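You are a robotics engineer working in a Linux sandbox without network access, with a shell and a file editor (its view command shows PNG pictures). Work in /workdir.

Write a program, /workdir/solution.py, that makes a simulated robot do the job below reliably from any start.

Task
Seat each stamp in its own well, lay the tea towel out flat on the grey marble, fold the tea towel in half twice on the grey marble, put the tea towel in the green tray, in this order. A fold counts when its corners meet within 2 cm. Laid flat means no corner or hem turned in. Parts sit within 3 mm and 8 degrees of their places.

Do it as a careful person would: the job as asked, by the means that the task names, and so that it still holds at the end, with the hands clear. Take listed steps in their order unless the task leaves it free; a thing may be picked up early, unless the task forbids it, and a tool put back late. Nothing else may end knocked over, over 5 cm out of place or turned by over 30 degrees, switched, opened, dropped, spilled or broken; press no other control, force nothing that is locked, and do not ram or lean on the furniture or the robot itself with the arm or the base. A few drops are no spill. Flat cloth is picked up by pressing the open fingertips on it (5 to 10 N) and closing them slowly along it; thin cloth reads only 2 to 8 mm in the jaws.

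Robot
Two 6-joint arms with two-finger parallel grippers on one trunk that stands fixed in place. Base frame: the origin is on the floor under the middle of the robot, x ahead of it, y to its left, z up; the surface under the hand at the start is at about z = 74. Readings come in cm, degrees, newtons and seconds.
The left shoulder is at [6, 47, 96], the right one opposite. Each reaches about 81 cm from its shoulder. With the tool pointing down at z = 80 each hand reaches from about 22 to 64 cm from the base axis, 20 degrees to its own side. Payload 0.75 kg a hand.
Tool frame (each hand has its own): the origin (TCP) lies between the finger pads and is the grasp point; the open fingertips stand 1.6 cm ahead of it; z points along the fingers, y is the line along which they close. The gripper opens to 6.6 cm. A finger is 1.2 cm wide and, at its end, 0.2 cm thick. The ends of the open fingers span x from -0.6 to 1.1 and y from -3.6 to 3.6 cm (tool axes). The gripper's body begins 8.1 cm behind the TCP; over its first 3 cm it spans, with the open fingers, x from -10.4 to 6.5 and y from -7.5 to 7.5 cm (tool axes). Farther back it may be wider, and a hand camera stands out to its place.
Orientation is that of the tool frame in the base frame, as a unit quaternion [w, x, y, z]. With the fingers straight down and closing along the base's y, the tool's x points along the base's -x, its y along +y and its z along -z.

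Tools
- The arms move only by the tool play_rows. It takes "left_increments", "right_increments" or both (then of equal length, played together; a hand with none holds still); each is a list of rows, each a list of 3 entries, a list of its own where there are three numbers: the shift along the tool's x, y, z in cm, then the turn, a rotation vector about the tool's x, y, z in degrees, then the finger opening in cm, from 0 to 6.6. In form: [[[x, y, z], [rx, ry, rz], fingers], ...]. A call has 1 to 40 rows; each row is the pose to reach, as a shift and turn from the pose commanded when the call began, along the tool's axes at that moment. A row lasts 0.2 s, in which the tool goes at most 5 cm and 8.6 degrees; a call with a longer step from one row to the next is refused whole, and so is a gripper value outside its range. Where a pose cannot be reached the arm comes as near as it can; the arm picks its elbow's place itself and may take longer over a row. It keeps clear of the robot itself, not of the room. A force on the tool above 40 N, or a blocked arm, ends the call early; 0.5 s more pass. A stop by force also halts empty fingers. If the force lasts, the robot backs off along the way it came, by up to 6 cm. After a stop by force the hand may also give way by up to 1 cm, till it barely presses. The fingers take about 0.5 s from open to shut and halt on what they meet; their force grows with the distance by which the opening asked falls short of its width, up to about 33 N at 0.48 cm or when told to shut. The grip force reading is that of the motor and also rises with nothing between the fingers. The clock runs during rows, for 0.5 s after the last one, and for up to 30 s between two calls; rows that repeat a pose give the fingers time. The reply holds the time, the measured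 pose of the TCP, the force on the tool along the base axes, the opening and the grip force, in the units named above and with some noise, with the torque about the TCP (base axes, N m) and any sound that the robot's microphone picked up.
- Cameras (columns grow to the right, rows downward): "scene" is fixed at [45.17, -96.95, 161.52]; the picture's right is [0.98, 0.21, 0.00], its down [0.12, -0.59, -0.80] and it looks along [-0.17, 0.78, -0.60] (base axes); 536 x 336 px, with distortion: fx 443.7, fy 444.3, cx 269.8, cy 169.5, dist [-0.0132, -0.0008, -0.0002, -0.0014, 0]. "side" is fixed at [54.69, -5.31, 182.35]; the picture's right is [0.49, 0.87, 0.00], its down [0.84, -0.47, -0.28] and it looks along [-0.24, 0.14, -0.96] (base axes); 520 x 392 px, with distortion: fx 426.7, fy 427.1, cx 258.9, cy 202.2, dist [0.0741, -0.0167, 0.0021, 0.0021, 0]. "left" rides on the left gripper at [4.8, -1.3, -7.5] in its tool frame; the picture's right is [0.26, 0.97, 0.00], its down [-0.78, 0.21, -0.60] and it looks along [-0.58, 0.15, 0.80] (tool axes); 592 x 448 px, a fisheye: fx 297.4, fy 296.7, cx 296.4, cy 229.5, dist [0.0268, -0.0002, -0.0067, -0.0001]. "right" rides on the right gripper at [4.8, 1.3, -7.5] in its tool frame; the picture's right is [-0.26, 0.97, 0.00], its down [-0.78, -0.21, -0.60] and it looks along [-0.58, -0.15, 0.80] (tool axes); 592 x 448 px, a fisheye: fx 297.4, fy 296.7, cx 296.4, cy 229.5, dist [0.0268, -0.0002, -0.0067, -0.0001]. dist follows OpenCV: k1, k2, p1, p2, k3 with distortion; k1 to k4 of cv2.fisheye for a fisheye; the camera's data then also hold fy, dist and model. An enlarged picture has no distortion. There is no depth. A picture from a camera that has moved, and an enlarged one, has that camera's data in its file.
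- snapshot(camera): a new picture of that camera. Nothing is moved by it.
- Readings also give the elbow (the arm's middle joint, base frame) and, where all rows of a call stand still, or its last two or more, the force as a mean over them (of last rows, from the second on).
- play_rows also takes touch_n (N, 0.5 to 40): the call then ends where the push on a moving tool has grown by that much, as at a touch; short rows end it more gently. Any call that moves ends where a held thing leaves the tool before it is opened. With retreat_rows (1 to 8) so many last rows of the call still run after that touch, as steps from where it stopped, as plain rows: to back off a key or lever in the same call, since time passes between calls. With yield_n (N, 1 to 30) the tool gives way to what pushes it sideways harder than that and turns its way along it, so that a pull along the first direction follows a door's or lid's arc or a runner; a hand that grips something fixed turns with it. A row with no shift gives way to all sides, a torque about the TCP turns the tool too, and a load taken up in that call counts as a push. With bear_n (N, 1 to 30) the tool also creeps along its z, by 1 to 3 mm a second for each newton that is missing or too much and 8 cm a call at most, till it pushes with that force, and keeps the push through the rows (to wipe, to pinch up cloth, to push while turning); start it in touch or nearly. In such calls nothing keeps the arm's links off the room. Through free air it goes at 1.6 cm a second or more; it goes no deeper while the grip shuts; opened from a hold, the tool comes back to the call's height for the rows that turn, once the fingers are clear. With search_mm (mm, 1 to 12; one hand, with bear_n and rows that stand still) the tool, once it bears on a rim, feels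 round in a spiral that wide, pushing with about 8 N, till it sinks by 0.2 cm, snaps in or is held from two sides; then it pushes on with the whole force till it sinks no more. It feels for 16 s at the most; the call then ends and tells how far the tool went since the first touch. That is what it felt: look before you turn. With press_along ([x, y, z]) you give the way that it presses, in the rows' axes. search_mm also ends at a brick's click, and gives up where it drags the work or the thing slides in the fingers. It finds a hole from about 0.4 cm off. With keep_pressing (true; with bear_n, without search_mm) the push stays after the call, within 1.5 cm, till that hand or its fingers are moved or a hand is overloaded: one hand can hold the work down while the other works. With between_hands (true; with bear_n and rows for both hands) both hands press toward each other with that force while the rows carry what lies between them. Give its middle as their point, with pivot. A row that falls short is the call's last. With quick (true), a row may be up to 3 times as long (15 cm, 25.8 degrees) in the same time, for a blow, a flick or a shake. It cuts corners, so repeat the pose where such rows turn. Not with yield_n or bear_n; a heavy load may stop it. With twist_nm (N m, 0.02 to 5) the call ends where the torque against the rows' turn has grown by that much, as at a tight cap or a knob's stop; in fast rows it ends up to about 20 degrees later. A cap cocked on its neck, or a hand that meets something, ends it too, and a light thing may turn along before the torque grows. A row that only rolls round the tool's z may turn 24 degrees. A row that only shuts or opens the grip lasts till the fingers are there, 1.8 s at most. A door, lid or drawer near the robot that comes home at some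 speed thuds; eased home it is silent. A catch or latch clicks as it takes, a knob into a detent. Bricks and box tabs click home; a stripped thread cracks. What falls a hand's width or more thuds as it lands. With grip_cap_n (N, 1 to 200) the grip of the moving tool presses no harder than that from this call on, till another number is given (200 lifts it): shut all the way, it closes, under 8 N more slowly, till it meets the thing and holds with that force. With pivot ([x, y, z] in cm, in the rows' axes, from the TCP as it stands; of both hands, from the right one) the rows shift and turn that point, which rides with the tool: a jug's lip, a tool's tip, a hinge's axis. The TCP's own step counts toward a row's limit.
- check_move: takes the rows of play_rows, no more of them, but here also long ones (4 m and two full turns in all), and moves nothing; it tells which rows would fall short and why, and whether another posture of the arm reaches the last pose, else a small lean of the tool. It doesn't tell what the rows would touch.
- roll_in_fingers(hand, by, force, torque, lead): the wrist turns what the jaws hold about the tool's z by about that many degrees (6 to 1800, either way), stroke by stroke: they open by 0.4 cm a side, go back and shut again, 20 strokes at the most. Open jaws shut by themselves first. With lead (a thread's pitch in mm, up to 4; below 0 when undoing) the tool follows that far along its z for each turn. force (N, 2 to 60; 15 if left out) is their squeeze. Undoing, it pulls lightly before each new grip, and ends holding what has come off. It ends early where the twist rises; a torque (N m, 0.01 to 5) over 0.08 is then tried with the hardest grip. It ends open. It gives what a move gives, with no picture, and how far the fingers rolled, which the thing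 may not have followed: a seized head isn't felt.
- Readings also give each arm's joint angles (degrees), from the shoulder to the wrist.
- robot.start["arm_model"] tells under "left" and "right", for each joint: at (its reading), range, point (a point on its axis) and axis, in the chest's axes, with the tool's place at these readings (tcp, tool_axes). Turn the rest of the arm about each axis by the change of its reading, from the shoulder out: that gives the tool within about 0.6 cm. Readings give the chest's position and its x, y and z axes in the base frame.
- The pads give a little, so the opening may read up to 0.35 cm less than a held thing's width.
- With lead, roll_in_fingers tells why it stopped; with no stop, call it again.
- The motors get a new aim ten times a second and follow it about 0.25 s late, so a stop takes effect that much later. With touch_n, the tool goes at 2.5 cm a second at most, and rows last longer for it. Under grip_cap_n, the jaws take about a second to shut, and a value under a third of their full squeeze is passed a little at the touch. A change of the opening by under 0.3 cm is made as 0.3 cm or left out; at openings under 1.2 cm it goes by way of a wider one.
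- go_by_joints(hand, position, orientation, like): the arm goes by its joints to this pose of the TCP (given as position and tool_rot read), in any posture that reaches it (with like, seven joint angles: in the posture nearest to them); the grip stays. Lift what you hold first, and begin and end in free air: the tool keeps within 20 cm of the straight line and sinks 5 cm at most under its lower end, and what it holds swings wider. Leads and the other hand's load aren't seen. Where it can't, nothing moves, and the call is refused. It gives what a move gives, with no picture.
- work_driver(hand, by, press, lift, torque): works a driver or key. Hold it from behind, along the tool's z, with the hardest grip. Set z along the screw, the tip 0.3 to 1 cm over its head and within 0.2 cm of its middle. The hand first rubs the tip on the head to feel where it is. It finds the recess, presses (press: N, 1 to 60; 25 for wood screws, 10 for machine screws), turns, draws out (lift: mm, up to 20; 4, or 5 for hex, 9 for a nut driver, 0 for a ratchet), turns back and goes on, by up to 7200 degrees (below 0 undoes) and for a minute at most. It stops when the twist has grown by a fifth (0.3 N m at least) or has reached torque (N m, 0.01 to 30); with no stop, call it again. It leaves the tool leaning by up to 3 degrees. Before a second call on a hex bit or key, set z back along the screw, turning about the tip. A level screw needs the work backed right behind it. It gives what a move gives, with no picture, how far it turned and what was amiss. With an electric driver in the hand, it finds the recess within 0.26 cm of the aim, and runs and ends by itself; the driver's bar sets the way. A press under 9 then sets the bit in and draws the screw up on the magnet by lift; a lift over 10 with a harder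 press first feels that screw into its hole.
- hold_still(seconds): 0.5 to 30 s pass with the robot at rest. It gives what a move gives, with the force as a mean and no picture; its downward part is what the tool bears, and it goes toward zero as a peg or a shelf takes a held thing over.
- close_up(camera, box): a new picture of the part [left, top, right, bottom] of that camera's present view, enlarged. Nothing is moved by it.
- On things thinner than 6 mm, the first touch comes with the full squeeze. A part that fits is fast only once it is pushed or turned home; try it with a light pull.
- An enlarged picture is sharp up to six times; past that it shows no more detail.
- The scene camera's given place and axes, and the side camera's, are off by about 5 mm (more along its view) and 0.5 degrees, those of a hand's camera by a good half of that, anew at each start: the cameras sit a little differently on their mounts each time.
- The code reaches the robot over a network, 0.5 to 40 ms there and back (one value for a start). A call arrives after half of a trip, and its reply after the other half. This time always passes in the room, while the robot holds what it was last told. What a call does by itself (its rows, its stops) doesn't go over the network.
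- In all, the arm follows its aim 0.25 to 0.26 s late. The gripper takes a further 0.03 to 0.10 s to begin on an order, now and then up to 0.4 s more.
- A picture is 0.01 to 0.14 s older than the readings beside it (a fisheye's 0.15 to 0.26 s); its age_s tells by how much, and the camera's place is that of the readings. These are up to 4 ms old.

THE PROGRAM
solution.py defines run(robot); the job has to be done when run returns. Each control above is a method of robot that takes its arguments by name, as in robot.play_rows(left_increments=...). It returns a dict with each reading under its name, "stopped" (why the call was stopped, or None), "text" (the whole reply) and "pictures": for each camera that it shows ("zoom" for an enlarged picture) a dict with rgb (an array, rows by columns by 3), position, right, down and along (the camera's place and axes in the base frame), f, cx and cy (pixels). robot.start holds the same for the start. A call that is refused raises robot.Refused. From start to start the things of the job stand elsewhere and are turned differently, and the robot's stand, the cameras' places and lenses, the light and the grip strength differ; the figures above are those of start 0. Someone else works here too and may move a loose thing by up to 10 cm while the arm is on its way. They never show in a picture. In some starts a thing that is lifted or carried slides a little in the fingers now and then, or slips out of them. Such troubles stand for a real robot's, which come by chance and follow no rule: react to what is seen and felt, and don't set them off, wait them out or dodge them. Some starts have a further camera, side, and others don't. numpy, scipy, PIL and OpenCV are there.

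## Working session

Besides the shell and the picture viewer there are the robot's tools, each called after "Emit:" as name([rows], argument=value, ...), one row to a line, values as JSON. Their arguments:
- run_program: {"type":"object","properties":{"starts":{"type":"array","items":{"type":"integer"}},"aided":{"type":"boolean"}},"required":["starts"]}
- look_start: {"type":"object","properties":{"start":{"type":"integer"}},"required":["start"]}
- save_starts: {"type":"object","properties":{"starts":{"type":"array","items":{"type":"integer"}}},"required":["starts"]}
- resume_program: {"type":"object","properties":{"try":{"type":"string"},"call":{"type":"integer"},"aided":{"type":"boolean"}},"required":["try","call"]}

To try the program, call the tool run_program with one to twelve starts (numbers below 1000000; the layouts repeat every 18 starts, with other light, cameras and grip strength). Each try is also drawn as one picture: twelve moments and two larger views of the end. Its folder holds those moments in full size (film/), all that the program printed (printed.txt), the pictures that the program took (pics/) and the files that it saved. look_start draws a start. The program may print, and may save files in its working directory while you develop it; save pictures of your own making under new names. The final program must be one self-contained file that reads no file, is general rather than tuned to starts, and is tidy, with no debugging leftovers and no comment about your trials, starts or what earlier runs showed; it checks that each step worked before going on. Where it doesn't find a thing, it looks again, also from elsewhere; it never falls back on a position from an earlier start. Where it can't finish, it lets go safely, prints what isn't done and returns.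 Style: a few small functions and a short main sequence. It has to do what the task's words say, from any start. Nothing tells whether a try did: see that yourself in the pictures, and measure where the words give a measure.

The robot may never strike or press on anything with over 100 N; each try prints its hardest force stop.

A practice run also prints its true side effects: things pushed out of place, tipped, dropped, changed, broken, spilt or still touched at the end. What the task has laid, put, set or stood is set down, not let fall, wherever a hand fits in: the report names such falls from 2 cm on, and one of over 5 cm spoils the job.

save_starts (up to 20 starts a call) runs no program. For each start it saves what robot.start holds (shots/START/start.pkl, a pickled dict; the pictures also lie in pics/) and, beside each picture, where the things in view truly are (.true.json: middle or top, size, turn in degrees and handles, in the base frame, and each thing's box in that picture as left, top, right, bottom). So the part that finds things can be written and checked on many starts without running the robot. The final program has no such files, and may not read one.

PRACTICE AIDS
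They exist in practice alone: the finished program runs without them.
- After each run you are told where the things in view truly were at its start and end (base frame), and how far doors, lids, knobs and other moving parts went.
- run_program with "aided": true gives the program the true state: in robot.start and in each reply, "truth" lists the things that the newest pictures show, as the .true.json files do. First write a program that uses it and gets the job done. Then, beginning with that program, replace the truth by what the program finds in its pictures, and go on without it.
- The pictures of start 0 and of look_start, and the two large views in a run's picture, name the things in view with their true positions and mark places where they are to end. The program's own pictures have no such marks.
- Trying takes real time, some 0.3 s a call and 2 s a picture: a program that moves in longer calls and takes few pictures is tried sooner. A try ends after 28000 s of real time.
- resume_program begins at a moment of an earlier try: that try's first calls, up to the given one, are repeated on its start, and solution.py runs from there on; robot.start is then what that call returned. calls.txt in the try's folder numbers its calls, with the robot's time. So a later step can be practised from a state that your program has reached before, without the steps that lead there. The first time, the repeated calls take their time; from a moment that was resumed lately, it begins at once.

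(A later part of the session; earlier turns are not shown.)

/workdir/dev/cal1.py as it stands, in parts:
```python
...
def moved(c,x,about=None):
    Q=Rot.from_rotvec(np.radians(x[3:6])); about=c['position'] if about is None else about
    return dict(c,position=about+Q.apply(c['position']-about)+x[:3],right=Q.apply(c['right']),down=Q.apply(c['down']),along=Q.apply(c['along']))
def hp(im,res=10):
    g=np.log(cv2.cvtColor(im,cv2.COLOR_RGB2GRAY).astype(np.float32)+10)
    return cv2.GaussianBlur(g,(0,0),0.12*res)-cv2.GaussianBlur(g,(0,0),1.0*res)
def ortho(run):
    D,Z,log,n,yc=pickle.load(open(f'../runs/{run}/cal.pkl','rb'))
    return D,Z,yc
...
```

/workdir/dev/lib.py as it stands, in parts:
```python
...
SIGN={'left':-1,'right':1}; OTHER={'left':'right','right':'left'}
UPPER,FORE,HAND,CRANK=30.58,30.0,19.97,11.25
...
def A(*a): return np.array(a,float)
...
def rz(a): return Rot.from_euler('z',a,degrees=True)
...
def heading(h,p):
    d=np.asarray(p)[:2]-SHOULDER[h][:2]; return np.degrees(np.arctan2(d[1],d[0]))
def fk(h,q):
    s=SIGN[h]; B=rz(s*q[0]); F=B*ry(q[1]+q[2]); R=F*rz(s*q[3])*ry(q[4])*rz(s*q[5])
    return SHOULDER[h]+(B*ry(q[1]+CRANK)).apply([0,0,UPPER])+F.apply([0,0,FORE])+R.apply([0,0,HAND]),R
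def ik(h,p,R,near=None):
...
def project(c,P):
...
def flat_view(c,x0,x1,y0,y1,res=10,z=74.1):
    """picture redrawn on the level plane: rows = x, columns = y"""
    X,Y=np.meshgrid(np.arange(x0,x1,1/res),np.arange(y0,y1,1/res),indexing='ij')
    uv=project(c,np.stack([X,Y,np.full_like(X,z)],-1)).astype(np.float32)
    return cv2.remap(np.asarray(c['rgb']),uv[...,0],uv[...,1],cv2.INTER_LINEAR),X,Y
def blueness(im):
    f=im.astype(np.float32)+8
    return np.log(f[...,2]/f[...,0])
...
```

View /tmp/a.png

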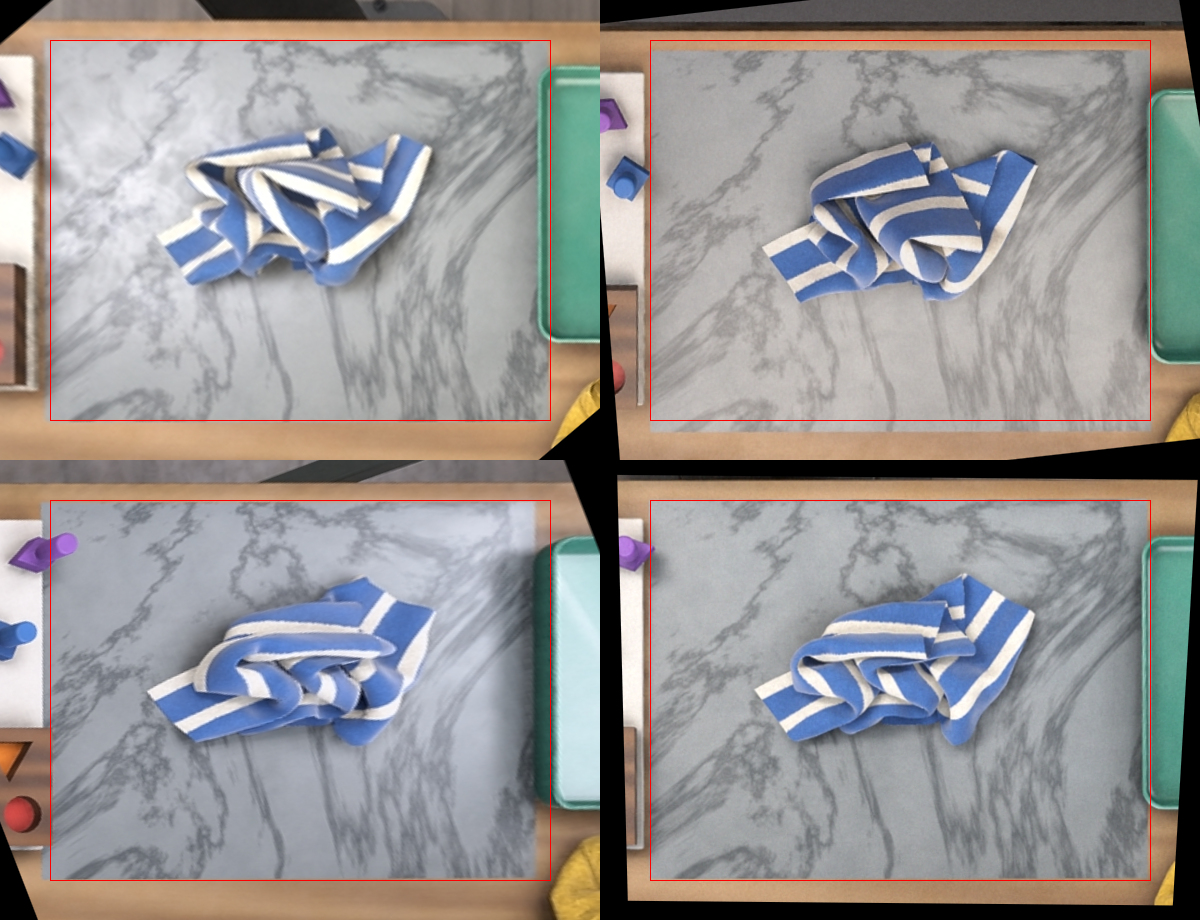

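```bash
cd /workdir/dev; cat > cal2.py <<'E'
from cal1 import *
RES=6
D,Z,yc=ortho('016_start4')
im,X,Y=flat_view(Z[-1],20,62,yc-27,yc+27,RES,74); MAP=hp(cv2.GaussianBlur(im,(0,0),.3),RES)
ok=(cv2.dilate((np.abs(blueness(im))>0.3).astype(np.uint8),np.ones((13,13)))==0)
def register(c,yc):
    x=np.zeros(6)
    for reach in(20,6,3):
        cc=moved(c,x); im,X,Y=flat_view(cc,20,62,yc-27,yc+27,RES,74); H=hp(im,RES)
        good=(im.min(-1)>70)&(np.abs(blueness(im))<0.4); good=cv2.erode(good.astype(np.uint8),np.ones((7,7)))>0
        P=[];U=[];n=12
        for i in range(n,H.shape[0]-n,10):
            for j in range(n,H.shape[1]-n,10):
                s=np.s_[i-n:i+n,j-n:j+n]
                if not good[s].all(): continue
                p=A(X[i,j],Y[i,j],74); d=cc['position']-p
                if d[2]/np.linalg.norm(d)<0.4: continue
                i0,j0=max(0,i-n-reach),max(0,j-n-reach)
                r=cv2.matchTemplate(MAP[i0:i+n+reach,j0:j+n+reach],H[s],cv2.TM_CCOEFF_NORMED)
                a,b=np.unravel_index(r.argmax(),r.shape)
                if r[a,b]<0.7 or a in(0,r.shape[0]-1) or b in(0,r.shape[1]-1): continue
                da=(r[a+1,b]-r[a-1,b])/2/(2*r[a,b]-r[a+1,b]-r[a-1,b]); db=(r[a,b+1]-r[a,b-1])/2/(2*r[a,b]-r[a,b+1]-r[a,b-1])
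                P.append(p+A(a+da+i0+n-i,b+db+j0+n-j,0)/RES); U.append(project(cc,p))
        if len(P)<12: return None
        P,U=np.array(P),np.array(U)
        f=lambda x: np.r_[(project(moved(c,x),P)-U).ravel(),x/[5,5,5,20,20,20]]
        x=least_squares(f,x,loss='cauchy',f_scale=3 if reach>10 else 0.7).x
    e=np.hypot(*f(x)[:-6].reshape(-1,2).T)
    return x,(e<1.5).sum(),np.median(e)
out={}
for run in('016_start3','016_start4'):
    D,Z,yc=ortho(run); out[run]=[]
    for h,cmd,pose,q,r,c in D:
        g=register(c,yc)
        if g is None or g[1]<25: continue
        x=g[0]; Q=Rot.from_rotvec(np.radians(x[3:])); p=c['position']+x[:3]+Q.apply(pose[0]-c['position'])
        out[run].append((h,cmd,pose,q,p,Q*pose[1],g[1]))
        hd=rz(heading(h,pose[0])).inv()
        if len(out[run])%3==0: print(h[0],q.round(),'dp(rad,tan,z)',hd.apply(p-pose[0]),'rot',hd.apply(x[3:]),g[1],round(g[2],2))
    print(len(out[run]))
pickle.dump(out,open('gt.pkl','wb'))
E
python3 cal2.py
```

```text
l [ 57.  35.  59.  -0.  88. -44.] dp(rad,tan,z) [0.28 0.   0.15] rot [ 1.71  1.44 -2.23] 113 0.24
l [ 52.   1. 124.   3.  27. -92.] dp(rad,tan,z) [-0.05 -0.1  -0.16] rot [ 1.77  0.85 -2.58] 110 0.14
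l [ 32.  26.  70.  -0.  84. -43.] dp(rad,tan,z) [ 0.14 -0.14  0.13] rot [ 1.41  1.09 -2.26] 173 0.21
l [ 47.  27.  83.  -0.  35. -57.] dp(rad,tan,z) [-0.12 -0.23 -0.17] rot [ 2.57  0.64 -1.92] 47 0.19
l [29. 13. 99.  0. 71. 62.] dp(rad,tan,z) [0.16 0.05 0.11] rot [ 1.07  1.69 -2.52] 93 0.23
l [ 49.  33.  81.  -0.  54. -58.] dp(rad,tan,z) [-0.01 -0.02  0.02] rot [ 1.67  0.85 -2.45] 69 0.2
l [ 24.   8. 105.  -0.  69.  39.] dp(rad,tan,z) [ 0.31 -0.08  0.27] rot [ 1.22  2.06 -2.52] 60 0.34
l [33. 36. 57. -0. 72. 27.] dp(rad,tan,z) [ 0.07 -0.14 -0.01] rot [ 2.16  1.2  -2.03] 89 0.26
l [ 38.  32.  84.  -0.  65. -63.] dp(rad,tan,z) [ 0.04 -0.11  0.15] rot [ 1.26  1.01 -2.59] 72 0.17
l [ 20.  -8. 120.   4.  39.  53.] dp(rad,tan,z) [-0.14 -0.38 -0.68] rot [ 2.75  0.46 -2.02] 60 0.48
r [ 54.  17. 101.  -1.  50.   4.] dp(rad,tan,z) [ 0.08 -0.03 -0.15] rot [ 3.01 -0.4   0.36] 135 0.25
r [ 50.   4. 114.  -0.  42. -10.] dp(rad,tan,z) [ 0.11 -0.01 -0.17] rot [ 2.52 -0.48  0.16] 139 0.22
r [52. 27. 78.  0. 76. -0.] dp(rad,tan,z) [ 0.05  0.22 -0.17] rot [ 4.03 -0.46  1.17] 186 0.24
r [65. 17. 93. -1. 42.  2.] dp(rad,tan,z) [ 0.06 -0.28 -0.08] rot [ 2.32 -0.52  0.56] 144 0.23
r [38. 37. 74.  0. 70. -0.] dp(rad,tan,z) [ 0.1   0.14 -0.2 ] rot [ 3.81 -0.5   0.74] 42 0.16
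r [40. 35. 71.  0. 62. -1.] dp(rad,tan,z) [ 0.13 -0.09 -0.16] rot [ 3.33 -0.55  1.  ] 41 0.27
r [ 42.  49.  42.  -1.  55. -44.] dp(rad,tan,z) [-0.04 -0.41 -0.24] rot [ 2.63 -0.67  1.37] 41 0.16
r [60. 38. 55. -0. 88. 16.] dp(rad,tan,z) [ 0.05  0.14 -0.24] rot [ 4.1  -0.49  1.95] 165 0.23
55
l [ 57.  35.  58.   0.  88. -44.] dp(rad,tan,z) [ 0.34 -0.9  -0.32] rot [-0.14 -0.03 -4.48] 130 0.23
l [ 52.   1. 124.   2.  27. -92.] dp(rad,tan,z) [ 0.13 -0.74 -0.21] rot [ 1.93 -0.17 -3.72] 111 0.17
l [ 32.  26.  70.  -0.  84. -43.] dp(rad,tan,z) [ 0.18 -0.79 -0.21] rot [-0.37 -0.   -4.42] 183 0.14
l [ 47.  27.  83.  -0.  35. -57.] dp(rad,tan,z) [ 0.15 -0.72 -0.03] rot [ 2.43 -0.19 -3.58] 40 0.16
l [29. 13. 99.  0. 71. 62.] dp(rad,tan,z) [ 0.33 -0.06 -0.25] rot [-0.7  -0.33 -4.33] 111 0.2
l [ 49.  33.  82.  -0.  54. -58.] dp(rad,tan,z) [ 0.19 -0.77 -0.18] rot [ 0.72 -0.11 -4.25] 68 0.14
l [ 24.   8. 106.  -0.  69.  38.] dp(rad,tan,z) [ 0.53 -0.19 -0.08] rot [-0.79  0.25 -4.37] 72 0.34
l [33. 36. 56. -0. 72. 27.] dp(rad,tan,z) [ 0.38 -0.28 -0.12] rot [ 0.76 -0.44 -4.36] 88 0.16
l [ 38.  32.  84.  -0.  64. -63.] dp(rad,tan,z) [ 0.06 -0.81 -0.2 ] rot [-0.3  -0.02 -4.35] 71 0.24
l [ 20.  -8. 120.   4.  39.  53.] dp(rad,tan,z) [ 0.29  0.06 -0.1 ] rot [ 1.7  -0.87 -3.65] 79 0.3
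r [ 54.  17. 101.  -1.  51.   3.] dp(rad,tan,z) [-0.01 -0.07  0.28] rot [-2.85 -0.38  0.44] 146 0.24
r [ 50.   4. 114.  -0.  42. -11.] dp(rad,tan,z) [-0.02  0.01  0.19] rot [-2.34 -0.32  0.67] 156 0.19
r [52. 27. 77.  0. 76.  0.] dp(rad,tan,z) [ 0.09 -0.28  0.29] rot [-3.78 -0.32 -0.55] 196 0.2
r [65. 17. 93. -1. 43.  2.] dp(rad,tan,z) [-0.14  0.19  0.16] rot [-2.29 -0.39  0.27] 176 0.24
r [57. 35. 80.  1. 31. 39.] dp(rad,tan,z) [-0.25  0.65  0.07] rot [-2.36 -0.42  0.54] 90 0.39
r [ 57.  12. 120.  -3.  24.  -6.] dp(rad,tan,z) [-0.18  0.2   0.33] rot [-1.15 -0.36  1.82] 40 0.41
r [56. 49. 56. -0. 77. 67.] dp(rad,tan,z) [-0.04 -0.1   0.26] rot [-4.38 -0.46 -0.47] 58 0.28
r [58. 35. 82.  0. 54. 36.] dp(rad,tan,z) [-0.02  0.04  0.19] rot [-3.41 -0.32  0.26] 84 0.35
54
```

```bash
cd /workdir; ls; ls dev runs; cat dev/lib.py
```

```text
dev
mont.py
pics
runs
shots
solution.py
start0
dev:
__pycache__
cal1.py
cal2.py
gt.pkl
lib.py
mont.py

runs:
002_start0
003_start0
004_start0
005_start3
006_start3
007_start3
008_start3
009_start3
010_start3
011_start3
012_start3
013_start3
014_start3
015_start3
016_start3
016_start4
import numpy as np, time, pickle, cv2
from scipy.spatial.transform import Rotation as Rot
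SHOULDER={'left':np.array([6.,47,96]),'right':np.array([6.,-47,96])}
SIGN={'left':-1,'right':1}; OTHER={'left':'right','right':'left'}
UPPER,FORE,HAND,CRANK=30.58,30.0,19.97,11.25
LIMITS=np.array([[-175,175],[-104,70],[2,178],[-175,175],[-105,126],[-175,175.]])
TABLE=74.0
def A(*a): return np.array(a,float)
def unit(v):
    v=np.asarray(v,float); return v/max(np.linalg.norm(v),1e-9)
def rz(a): return Rot.from_euler('z',a,degrees=True)
def ry(a): return Rot.from_euler('y',a,degrees=True)
def wrap(a,period=360): return (a+period/2)%period-period/2
def tool(yaw,lean=0,toward=None):
    toward=yaw if toward is None else toward
    return rz(toward)*ry(-lean)*rz(yaw-toward)*ry(180)
def heading(h,p):
    d=np.asarray(p)[:2]-SHOULDER[h][:2]; return np.degrees(np.arctan2(d[1],d[0]))
def fk(h,q):
    s=SIGN[h]; B=rz(s*q[0]); F=B*ry(q[1]+q[2]); R=F*rz(s*q[3])*ry(q[4])*rz(s*q[5])
    return SHOULDER[h]+(B*ry(q[1]+CRANK)).apply([0,0,UPPER])+F.apply([0,0,FORE])+R.apply([0,0,HAND]),R
def ik(h,p,R,near=None):
    s=SIGN[h]; w=np.asarray(p,float)-R.apply([0,0,HAND])-SHOULDER[h]; d=np.linalg.norm(w)
    hd=np.degrees(np.arctan2(w[1],w[0])); tip=np.degrees(np.arctan2(np.hypot(w[0],w[1]),w[2]))
    a=np.degrees(np.arccos(np.clip((UPPER**2+d*d-FORE**2)/(2*UPPER*d),-1,1))); c=np.degrees(np.arccos(np.clip((FORE**2+d*d-UPPER**2)/(2*FORE*d),-1,1)))
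    q2=tip-a-CRANK; M=((rz(hd)*ry(tip+c)).inv()*R).as_matrix()
    roll=np.degrees(np.arctan2(M[1,2],M[0,2])); bend=np.degrees(np.arccos(np.clip(M[2,2],-1,1)))
    best=None
    for r,b in((roll,bend),(wrap(roll+180),-bend)):
        N=(rz(r)*ry(b)).inv().as_matrix()@M
        q=A(s*hd,q2,tip+c-q2,s*r,b,s*np.degrees(np.arctan2(N[1,0],N[0,0])))
        cost=abs(q[3]) if near is None else np.abs(q-near)[3:].sum()
        if best is None or cost<best[0]: best=cost,q
    return best[1]
def room(q):
    return -1e3 if q is None else min((q-LIMITS[:,0]).min(),(LIMITS[:,1]-q).min(),q[2]-CRANK-12)
def lean_for(h,p,yaw=None,least=0,margin=4):
    hd=heading(h,p); yaw=hd if yaw is None else yaw
    for l in range(least,120,2):
        R=tool(yaw,l,hd)
        if room(ik(h,p,R))>=margin: return R
    print('unreachable',h,p); return tool(yaw,least,hd)
class Bot:
    def __init__(s,robot):
        s.robot=robot; s.r=dict(robot.start)
        if 'left_position' not in s.r: s.r.update(robot.hold_still(seconds=0.5))
        s.grip={h:(min(6.6,s.r[h+'_finger_gap']) if s.r[h+'_grasp_force']<5 else 0.0) for h in SIGN}
        s.cmd={h:s.pose(h) for h in SIGN}; s.t0=time.time(); s.log=[]
    def pose(s,h):
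        q=s.r[h+'_tool_rot']
        return np.array(s.r[h+'_position'],float), Rot.from_quat([q[1],q[2],q[3],q[0]])
    def joints(s,h): return np.delete(np.array(s.r[h+'_joint angles'],float),2)
    def take(s,r):
        s.r.update(r)
        extra=[l for l in r['text'].split('\n') if not l.startswith(('time','left_','right_','chest','left joints','right joints','stops so'))]
        if extra: print('   note:',extra)
        return r
    def still(s,t): return s.take(s.robot.hold_still(seconds=t))
    def play(s,seq,**k):
        N=len(next(iter(seq.values())))
        for a in range(0,N,40):
            rows={}
            for h in seq:
                p0,R0=s.cmd[h]
                rows[h+'_increments']=[[R0.inv().apply(p-p0).tolist(),np.degrees((R0.inv()*R).as_rotvec()).tolist(),float(np.clip(g,0,6.6))] for p,R,g in seq[h][a:a+40]]
            r=s.take(s.robot.play_rows(**rows,**k)); cut=bool(r['stopped']) or 'out of reach' in r['text']
            for h in seq:
                p,R,s.grip[h]=seq[h][a:a+40][-1]
                s.cmd[h]=s.pose(h) if cut else (p,R)
                if 'bear_n' in k and not cut:
                    z=R.apply([0,0,1.]); s.cmd[h]=(p+z*(z@(s.pose(h)[0]-p)),R)
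                s.log.append((h,s.cmd[h][0],s.cmd[h][1].as_quat(),s.pose(h)[0],s.pose(h)[1].as_quat(),s.joints(h),cut,list(k)))
            if cut: return False
        return True
    def path(s,ways,step=3.0,turn=7.0,joint=False,**k):
        cur={h:(*s.cmd[h],s.grip[h]) for h in ways}; seq={h:[] for h in ways}
        for i in range(len(next(iter(ways.values())))):
            nxt={}; at={}; n=1
            for h in ways:
                p,R,g=ways[h][i]; p0,R0,g0=cur[h]
                p,R,g=nxt[h]=(p0 if p is None else np.asarray(p,float),R0 if R is None else R,g0 if g is None else g)
                if joint:
                    q0=ik(h,p0,R0,s.joints(h) if i==0 else None); q1=ik(h,p,R)
                    at[h]=lambda f,h=h,q0=q0,q1=q1: fk(h,q0+f*(q1-q0))
                else:
                    at[h]=lambda f,p0=p0,p=p,R0=R0,w=(R0.inv()*R).as_rotvec(): (p0+f*(p-p0),R0*Rot.from_rotvec(f*w))
                S=[at[h](f) for f in np.linspace(0,1,9)]
                n=max(n,int(np.ceil(8*max(max(np.linalg.norm(v[0]-u[0])/step,np.degrees((u[1].inv()*v[1]).magnitude())/turn) for u,v in zip(S,S[1:])))))
            for h in ways:
                seq[h]+=[(*at[h](j/n),cur[h][2]+j/n*(nxt[h][2]-cur[h][2])) for j in range(1,n+1)]
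            cur=nxt
        return s.play(seq,**k)
    def go(s,h,p=None,R=None,g=None,**k): return s.path({h:[(p,R,g)]},**k)
    def jump(s,h,p,R,g=None):
        if g is not None and abs(g-s.grip[h])>0.1: s.go(h,g=g)
        x,y,z,w=R.as_quat(); q=ik(h,p,R)
        r=s.take(s.robot.go_by_joints(hand=h,position=np.asarray(p,float).tolist(),orientation=[w,x,y,z],like=np.insert(q,2,0).tolist()))
        s.cmd[h]=s.pose(h) if r['stopped'] else (np.asarray(p,float),R)
        s.log.append((h,s.cmd[h][0],s.cmd[h][1].as_quat(),s.pose(h)[0],s.pose(h)[1].as_quat(),s.joints(h),False,['jump']))
    def settle(s,h,p,R,tol=0.25,tries=3,**k):
        for i in range(tries):
            m,M=s.pose(h)
            if np.linalg.norm(m-p)<tol: break
            if not s.go(h,s.cmd[h][0]+p-m,R*M.inv()*s.cmd[h][1],**k): break
    def rows(s,h,gs,**k): return s.play({h:[(*s.cmd[h],g) for g in gs]},**k)
    def show(s,tag,*hs):
        print(f"[{s.r['time']:.1f}s/{time.time()-s.t0:.0f}s] {tag}",*[f"{h} {s.r[h+'_position']} F{s.r[h+'_force']} gap {s.r[h+'_finger_gap']} gf {s.r[h+'_grasp_force']} q{s.joints(h).round().astype(int)}" for h in hs])
    def snap(s,c):
        r=s.robot.snapshot(camera=c); s.truth=r.get('truth'); return r['pictures'][c]
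    def zoom(s,c,box):
        r=s.robot.close_up(camera=c,box=[float(b) for b in box]); s.truth=r.get('truth'); return r['pictures']['zoom']
    def thing(s,name):
        for src in (getattr(s,'truth',None),s.r.get('truth')):
            for t in src or []:
                if t['name']==name: return t
    def corners(s):
        s.truth=None
        t=s.thing('tea towel'); return None if t is None else np.array(t['own_corners'])
    def towel(s):
        t=s.thing('tea towel'); print('   towel',t['own_corners'],t['lies_open'],'top',t['top_z']); return np.array(t['own_corners'])
def project(c,P):
    P=np.asarray(P,float); d=P-c['position']; x,y,z=d@c['right'],d@c['down'],d@c['along']
    k=c.get('dist'); m=c.get('model')
    if m=='fisheye':
        r=np.hypot(x,y)+1e-12; t=np.arctan2(r,z); td=t*(1+k[0]*t**2+k[1]*t**4+k[2]*t**6+k[3]*t**8); u,v=x*td/r,y*td/r
    else:
        z=np.maximum(z,1e-3); u,v=x/z,y/z
        if k is not None:
            r2=u*u+v*v; g=1+k[0]*r2+k[1]*r2**2+k[4]*r2**3
            u,v=u*g+2*k[2]*u*v+k[3]*(r2+2*u*u),v*g+k[2]*(r2+2*v*v)+2*k[3]*u*v
    return np.stack([c['f']*u+c['cx'],c.get('fy',c['f'])*v+c['cy']],-1)
def look(b,cam,x0,x1,y0,y1,z0=74,z1=None):
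    c=b.robot.start['pictures'][cam] if cam in b.robot.start.get('pictures',{}) else None
    if c is None:
        b.cams=getattr(b,'cams',{})
        if cam not in b.cams: b.cams[cam]=b.snap(cam)
        c=b.cams[cam]
    uv=project(c,[[x,y,z] for x in(x0,x1) for y in(y0,y1) for z in(z0,z1 or z0)])
    H,W=c['rgb'].shape[:2]
    lo=np.clip(uv.min(0),0,[W,H]);hi=np.clip(uv.max(0),0,[W,H])
    return b.zoom(cam,[*lo,*hi])
def W(h,p,g=None,least=0,yaw=None):
    p=A(*p); return (p,lean_for(h,p,yaw,least),g)
def flat_view(c,x0,x1,y0,y1,res=10,z=74.1):
    """picture redrawn on the level plane: rows = x, columns = y"""
    X,Y=np.meshgrid(np.arange(x0,x1,1/res),np.arange(y0,y1,1/res),indexing='ij')
    uv=project(c,np.stack([X,Y,np.full_like(X,z)],-1)).astype(np.float32)
    return cv2.remap(np.asarray(c['rgb']),uv[...,0],uv[...,1],cv2.INTER_LINEAR),X,Y
def blueness(im):
    f=im.astype(np.float32)+8
    return np.log(f[...,2]/f[...,0])
def blue_tip(b,h,c,out,r=4):
    im,X,Y=flat_view(b.snap(h),c[0]-r,c[0]+r,c[1]-r,c[1]+r,20)
    m=cv2.morphologyEx(((blueness(im)>0.45)&(im[...,2]>60)).astype(np.uint8),cv2.MORPH_OPEN,np.ones((3,3)))>0
    k=np.argmax(np.where(m,X*out[0]+Y*out[1],-1e9)); return A(X.flat[k],Y.flat[k],74.1)
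def spot(b,cam,p,r=6): return look(b,cam,p[0]-r,p[0]+r,p[1]-r,p[1]+r,74,74+r)
```

```bash
cd /workdir; cat dev/cal1.py; cat dev/cal2.py; cat solution.py
```

```text
from lib import *
from scipy.optimize import least_squares
import sys
np.set_printoptions(precision=2,suppress=True,linewidth=200)
def rays(c,uv):
    uv=np.asarray(uv,float).reshape(-1,1,2); K=np.array([[c['f'],0,c['cx']],[0,c.get('fy',c['f']),c['cy']],[0,0,1]])
    if c.get('model')=='fisheye':
        u=(uv[:,0]-[c['cx'],c['cy']])/[c['f'],c['fy']]; td=np.hypot(*u.T)+1e-12; t=td.copy(); k=c['dist']
        for _ in range(8): t=td/(1+k[0]*t**2+k[1]*t**4+k[2]*t**6+k[3]*t**8)
        d=np.c_[u*(np.sin(t)/td)[:,None],np.cos(t)]
    else:
        u=cv2.undistortPoints(uv,K,c.get('dist'))[:,0]; d=np.c_[u,np.ones(len(u))]
    return d@np.array([c['right'],c['down'],c['along']])
def moved(c,x,about=None):
    Q=Rot.from_rotvec(np.radians(x[3:6])); about=c['position'] if about is None else about
    return dict(c,position=about+Q.apply(c['position']-about)+x[:3],right=Q.apply(c['right']),down=Q.apply(c['down']),along=Q.apply(c['along']))
def hp(im,res=10):
    g=np.log(cv2.cvtColor(im,cv2.COLOR_RGB2GRAY).astype(np.float32)+10)
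    return cv2.GaussianBlur(g,(0,0),0.12*res)-cv2.GaussianBlur(g,(0,0),1.0*res)
def ortho(run):
    D,Z,log,n,yc=pickle.load(open(f'../runs/{run}/cal.pkl','rb'))
    return D,Z,yc
if __name__=='__main__':
    from mont import mont
    out=[]
    for run in('016_start3','016_start4'):
        D,Z,yc=ortho(run)
        for z in Z[-2:]:
            im,X,Y=flat_view(z,18,64,yc-30,yc+30,10,74); cv2.rectangle(im,(50,40),(550,420),(255,0,0),1); out.append(im)
    mont(out,cols=2)
from cal1 import *
RES=6
D,Z,yc=ortho('016_start4')
im,X,Y=flat_view(Z[-1],20,62,yc-27,yc+27,RES,74); MAP=hp(cv2.GaussianBlur(im,(0,0),.3),RES)
ok=(cv2.dilate((np.abs(blueness(im))>0.3).astype(np.uint8),np.ones((13,13)))==0)
def register(c,yc):
    x=np.zeros(6)
    for reach in(20,6,3):
        cc=moved(c,x); im,X,Y=flat_view(cc,20,62,yc-27,yc+27,RES,74); H=hp(im,RES)
        good=(im.min(-1)>70)&(np.abs(blueness(im))<0.4); good=cv2.erode(good.astype(np.uint8),np.ones((7,7)))>0
        P=[];U=[];n=12
        for i in range(n,H.shape[0]-n,10):
            for j in range(n,H.shape[1]-n,10):
                s=np.s_[i-n:i+n,j-n:j+n]
                if not good[s].all(): continue
                p=A(X[i,j],Y[i,j],74); d=cc['position']-p
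                if d[2]/np.linalg.norm(d)<0.4: continue
                i0,j0=max(0,i-n-reach),max(0,j-n-reach)
                r=cv2.matchTemplate(MAP[i0:i+n+reach,j0:j+n+reach],H[s],cv2.TM_CCOEFF_NORMED)
                a,b=np.unravel_index(r.argmax(),r.shape)
                if r[a,b]<0.7 or a in(0,r.shape[0]-1) or b in(0,r.shape[1]-1): continue
                da=(r[a+1,b]-r[a-1,b])/2/(2*r[a,b]-r[a+1,b]-r[a-1,b]); db=(r[a,b+1]-r[a,b-1])/2/(2*r[a,b]-r[a,b+1]-r[a,b-1])
                P.append(p+A(a+da+i0+n-i,b+db+j0+n-j,0)/RES); U.append(project(cc,p))
        if len(P)<12: return None
        P,U=np.array(P),np.array(U)
        f=lambda x: np.r_[(project(moved(c,x),P)-U).ravel(),x/[5,5,5,20,20,20]]
        x=least_squares(f,x,loss='cauchy',f_scale=3 if reach>10 else 0.7).x
    e=np.hypot(*f(x)[:-6].reshape(-1,2).T)
    return x,(e<1.5).sum(),np.median(e)
out={}
for run in('016_start3','016_start4'):
    D,Z,yc=ortho(run); out[run]=[]
    for h,cmd,pose,q,r,c in D:
        g=register(c,yc)
        if g is None or g[1]<25: continue
        x=g[0]; Q=Rot.from_rotvec(np.radians(x[3:])); p=c['position']+x[:3]+Q.apply(pose[0]-c['position'])
        out[run].append((h,cmd,pose,q,p,Q*pose[1],g[1]))
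        hd=rz(heading(h,pose[0])).inv()
        if len(out[run])%3==0: print(h[0],q.round(),'dp(rad,tan,z)',hd.apply(p-pose[0]),'rot',hd.apply(x[3:]),g[1],round(g[2],2))
    print(len(out[run]))
pickle.dump(out,open('gt.pkl','wb'))
import sys; sys.path.insert(0,'/workdir/dev')
from lib import *
def run(robot):
    b=Bot(robot); rng=np.random.default_rng(1); D=[]
    yc=b.thing('grey marble')['top'][1]
    b.jump('left',*W('left',(25,70,105))); b.jump('right',*W('right',(25,-60,105)))
    Z=[look(b,'side',x,x+22,y,y+22) for x in(20,40) for y in (yc-50,yc-29,yc-11,yc+7)]+[look(b,'scene',20,62,yc-27,yc+27),look(b,'side',20,62,yc-27,yc+27)]
    for h in SIGN:
        for i in range(30):
            while True:
                p=A(rng.uniform(28,58),yc+(rng.uniform(-22,18) if h=='left' else rng.uniform(-38,-10)),rng.uniform(85,100)); hd=heading(h,p)
                R=tool(hd+rng.uniform(-100,100)*(i%3>0),rng.uniform(0,45)*(i%2),hd); q=ik(h,p,R)
                if room(q)>4 and q[4]>15: break
            b.jump(h,p,R)
            if i%2: b.go(h,p+rng.uniform(-2,2,3)*[1,1,0.5])
            b.still(0.5); D.append((h,b.cmd[h],b.pose(h),b.joints(h),dict(b.r),b.snap(h)))
        b.jump(h,*W(h,(25,-60*SIGN[h],105)))
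    p=A(50,yc-36,84); R=tool(30); b.jump('right',p,R); n=len(b.log)
    for ax in range(3):
        for d in [.3]*6+[-.3]*12+[.3]*6:
            p=p+d*np.eye(3)[ax]; b.go('right',p)
    pickle.dump((D,Z,b.log,n,yc),open('cal.pkl','wb'))
```

```bash
cd /workdir/dev; cat > cal3.py <<'E'
from cal1 import *
gt=pickle.load(open('gt.pkl','rb'))
for run,L in gt.items():
  for h in SIGN:
    D=[d for d in L if d[0]==h]
    if len(D)<6: continue
    cam=A(4.8,1.3*SIGN[h],-7.5)
    def model(x,d):
        h,cmd,pose,q,p,R,n=d
        q=ik(h,pose[0],pose[1],q)
        p0,R0=fk(h,q)
        sag=x[12]*np.sin(np.radians(q[1]+CRANK))+x[13]*np.sin(np.radians(q[1]+q[2]))
        dq=x[:6]+A(0,sag,x[14]*np.sin(np.radians(q[1]+q[2])),0,0,0)
        p1,R1=fk(h,q+dq)
        Q=Rot.from_rotvec(np.radians(x[9:12]))
        c=p1+R1.apply(cam+x[6:9]); R2=R1*Q
        return c,R2,p1,R1
    def f(x,w):
        r=[]
        for d in D:
            c,R2,_,_=model(x,d)
            r+=[(c-(d[4]+d[5].apply(cam)))*3,np.degrees((R2*d[5].inv()).as_rotvec())]
        return np.r_[np.concatenate(r),x*w]
    for name,w in (('joints',np.r_[[.05]*6,[100]*6,[100]*3]),('joints+mount',np.r_[[.05]*6,[1]*3,[.8]*3,[100]*3]),('+sag',np.r_[[.05]*6,[1]*3,[.8]*3,[.1]*3])):
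        s=least_squares(f,np.zeros(15),args=(w,),loss='soft_l1',f_scale=0.5); r=s.fun[:-15].reshape(-1,6)
        print(run,h,len(D),name,s.x.round(2),'\n     rms',np.sqrt((r**2).mean(0))/[3,3,3,1,1,1], 'med',np.median(np.abs(r),0)/[3,3,3,1,1,1])
E
python3 cal3.py
```

```text
016_start3 left 30 joints [ 0.49  0.72 -1.28 -1.39  1.64 -1.52 -0.   -0.   -0.   -0.   -0.    0.   -0.   -0.   -0.  ] 
     rms [0.23 0.29 0.18 0.76 0.38 0.17] med [0.15 0.12 0.09 0.25 0.17 0.09]
016_start3 left 30 joints+mount [ 0.35  0.9  -1.1  -1.12  1.36 -1.76 -0.06 -0.1  -0.25 -0.39 -0.03  0.02 -0.   -0.   -0.  ] 
     rms [0.21 0.28 0.21 0.75 0.33 0.09] med [0.1  0.08 0.09 0.12 0.12 0.05]
016_start3 left 30 +sag [ 0.37 -0.27  0.78 -1.14  1.35 -1.74 -0.03 -0.09 -0.28 -0.35 -0.02  0.02 -0.69  1.77 -2.1 ] 
     rms [0.21 0.27 0.15 0.76 0.38 0.1 ] med [0.09 0.09 0.03 0.12 0.15 0.05]
016_start3 right 25 joints [-1.43  0.03  0.4   4.12 -0.71 -3.69 -0.    0.    0.   -0.   -0.   -0.    0.    0.    0.  ] 
     rms [0.13 0.09 0.07 0.23 0.18 0.14] med [0.05 0.05 0.04 0.18 0.09 0.08]
016_start3 right 25 joints+mount [-1.43 -0.33  0.68  3.98 -0.48 -3.6  -0.17  0.03  0.19 -0.2  -0.2  -0.02  0.    0.    0.  ] 
     rms [0.07 0.06 0.07 0.19 0.14 0.09] med [0.04 0.04 0.03 0.12 0.09 0.04]
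016_start3 right 25 +sag [-1.44  0.13 -0.44  3.97 -0.6  -3.61 -0.17  0.04  0.13 -0.22 -0.19 -0.02  0.09 -0.53  1.3 ] 
     rms [0.06 0.06 0.06 0.19 0.16 0.09] med [0.05 0.04 0.03 0.07 0.09 0.03]
016_start4 left 30 joints [ 0.39  0.51 -0.38  0.37 -0.45 -4.1  -0.   -0.    0.    0.   -0.    0.   -0.   -0.   -0.  ] 
     rms [0.25 0.2  0.08 0.3  0.31 0.07] med [0.18 0.12 0.05 0.18 0.17 0.04]
016_start4 left 30 joints+mount [ 0.28 -0.03  0.19  0.31 -0.41 -4.18 -0.35 -0.1   0.19  0.13 -0.05  0.04  0.    0.    0.  ] 
     rms [0.11 0.15 0.07 0.29 0.29 0.08] med [0.08 0.09 0.04 0.16 0.17 0.05]
016_start4 left 30 +sag [ 0.28  0.53 -1.07  0.31 -0.48 -4.18 -0.36 -0.1   0.16  0.13 -0.06  0.04 -0.01 -0.59  1.4 ] 
     rms [0.1  0.15 0.07 0.29 0.3  0.08] med [0.08 0.09 0.04 0.17 0.16 0.05]
016_start4 right 24 joints [ 1.32 -0.27  0.16 -4.04 -0.03  2.82  0.   -0.   -0.   -0.   -0.    0.    0.    0.    0.  ] 
     rms [0.13 0.16 0.17 0.41 0.36 0.17] med [0.07 0.09 0.07 0.18 0.27 0.08]
016_start4 right 24 joints+mount [ 1.39  0.47 -0.09 -4.17 -0.15  2.98  0.07 -0.11 -0.51 -0.26 -0.47  0.03 -0.    0.    0.  ] 
     rms [0.11 0.1  0.12 0.29 0.18 0.16] med [0.05 0.04 0.04 0.09 0.08 0.06]
016_start4 right 24 +sag [ 1.38  0.22 -0.36 -4.17 -0.14  2.98  0.07 -0.11 -0.53 -0.28 -0.5   0.03 -0.23  0.45  0.28] 
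     rms [0.11 0.1  0.11 0.29 0.19 0.17] med [0.05 0.04 0.03 0.07 0.11 0.06]
```

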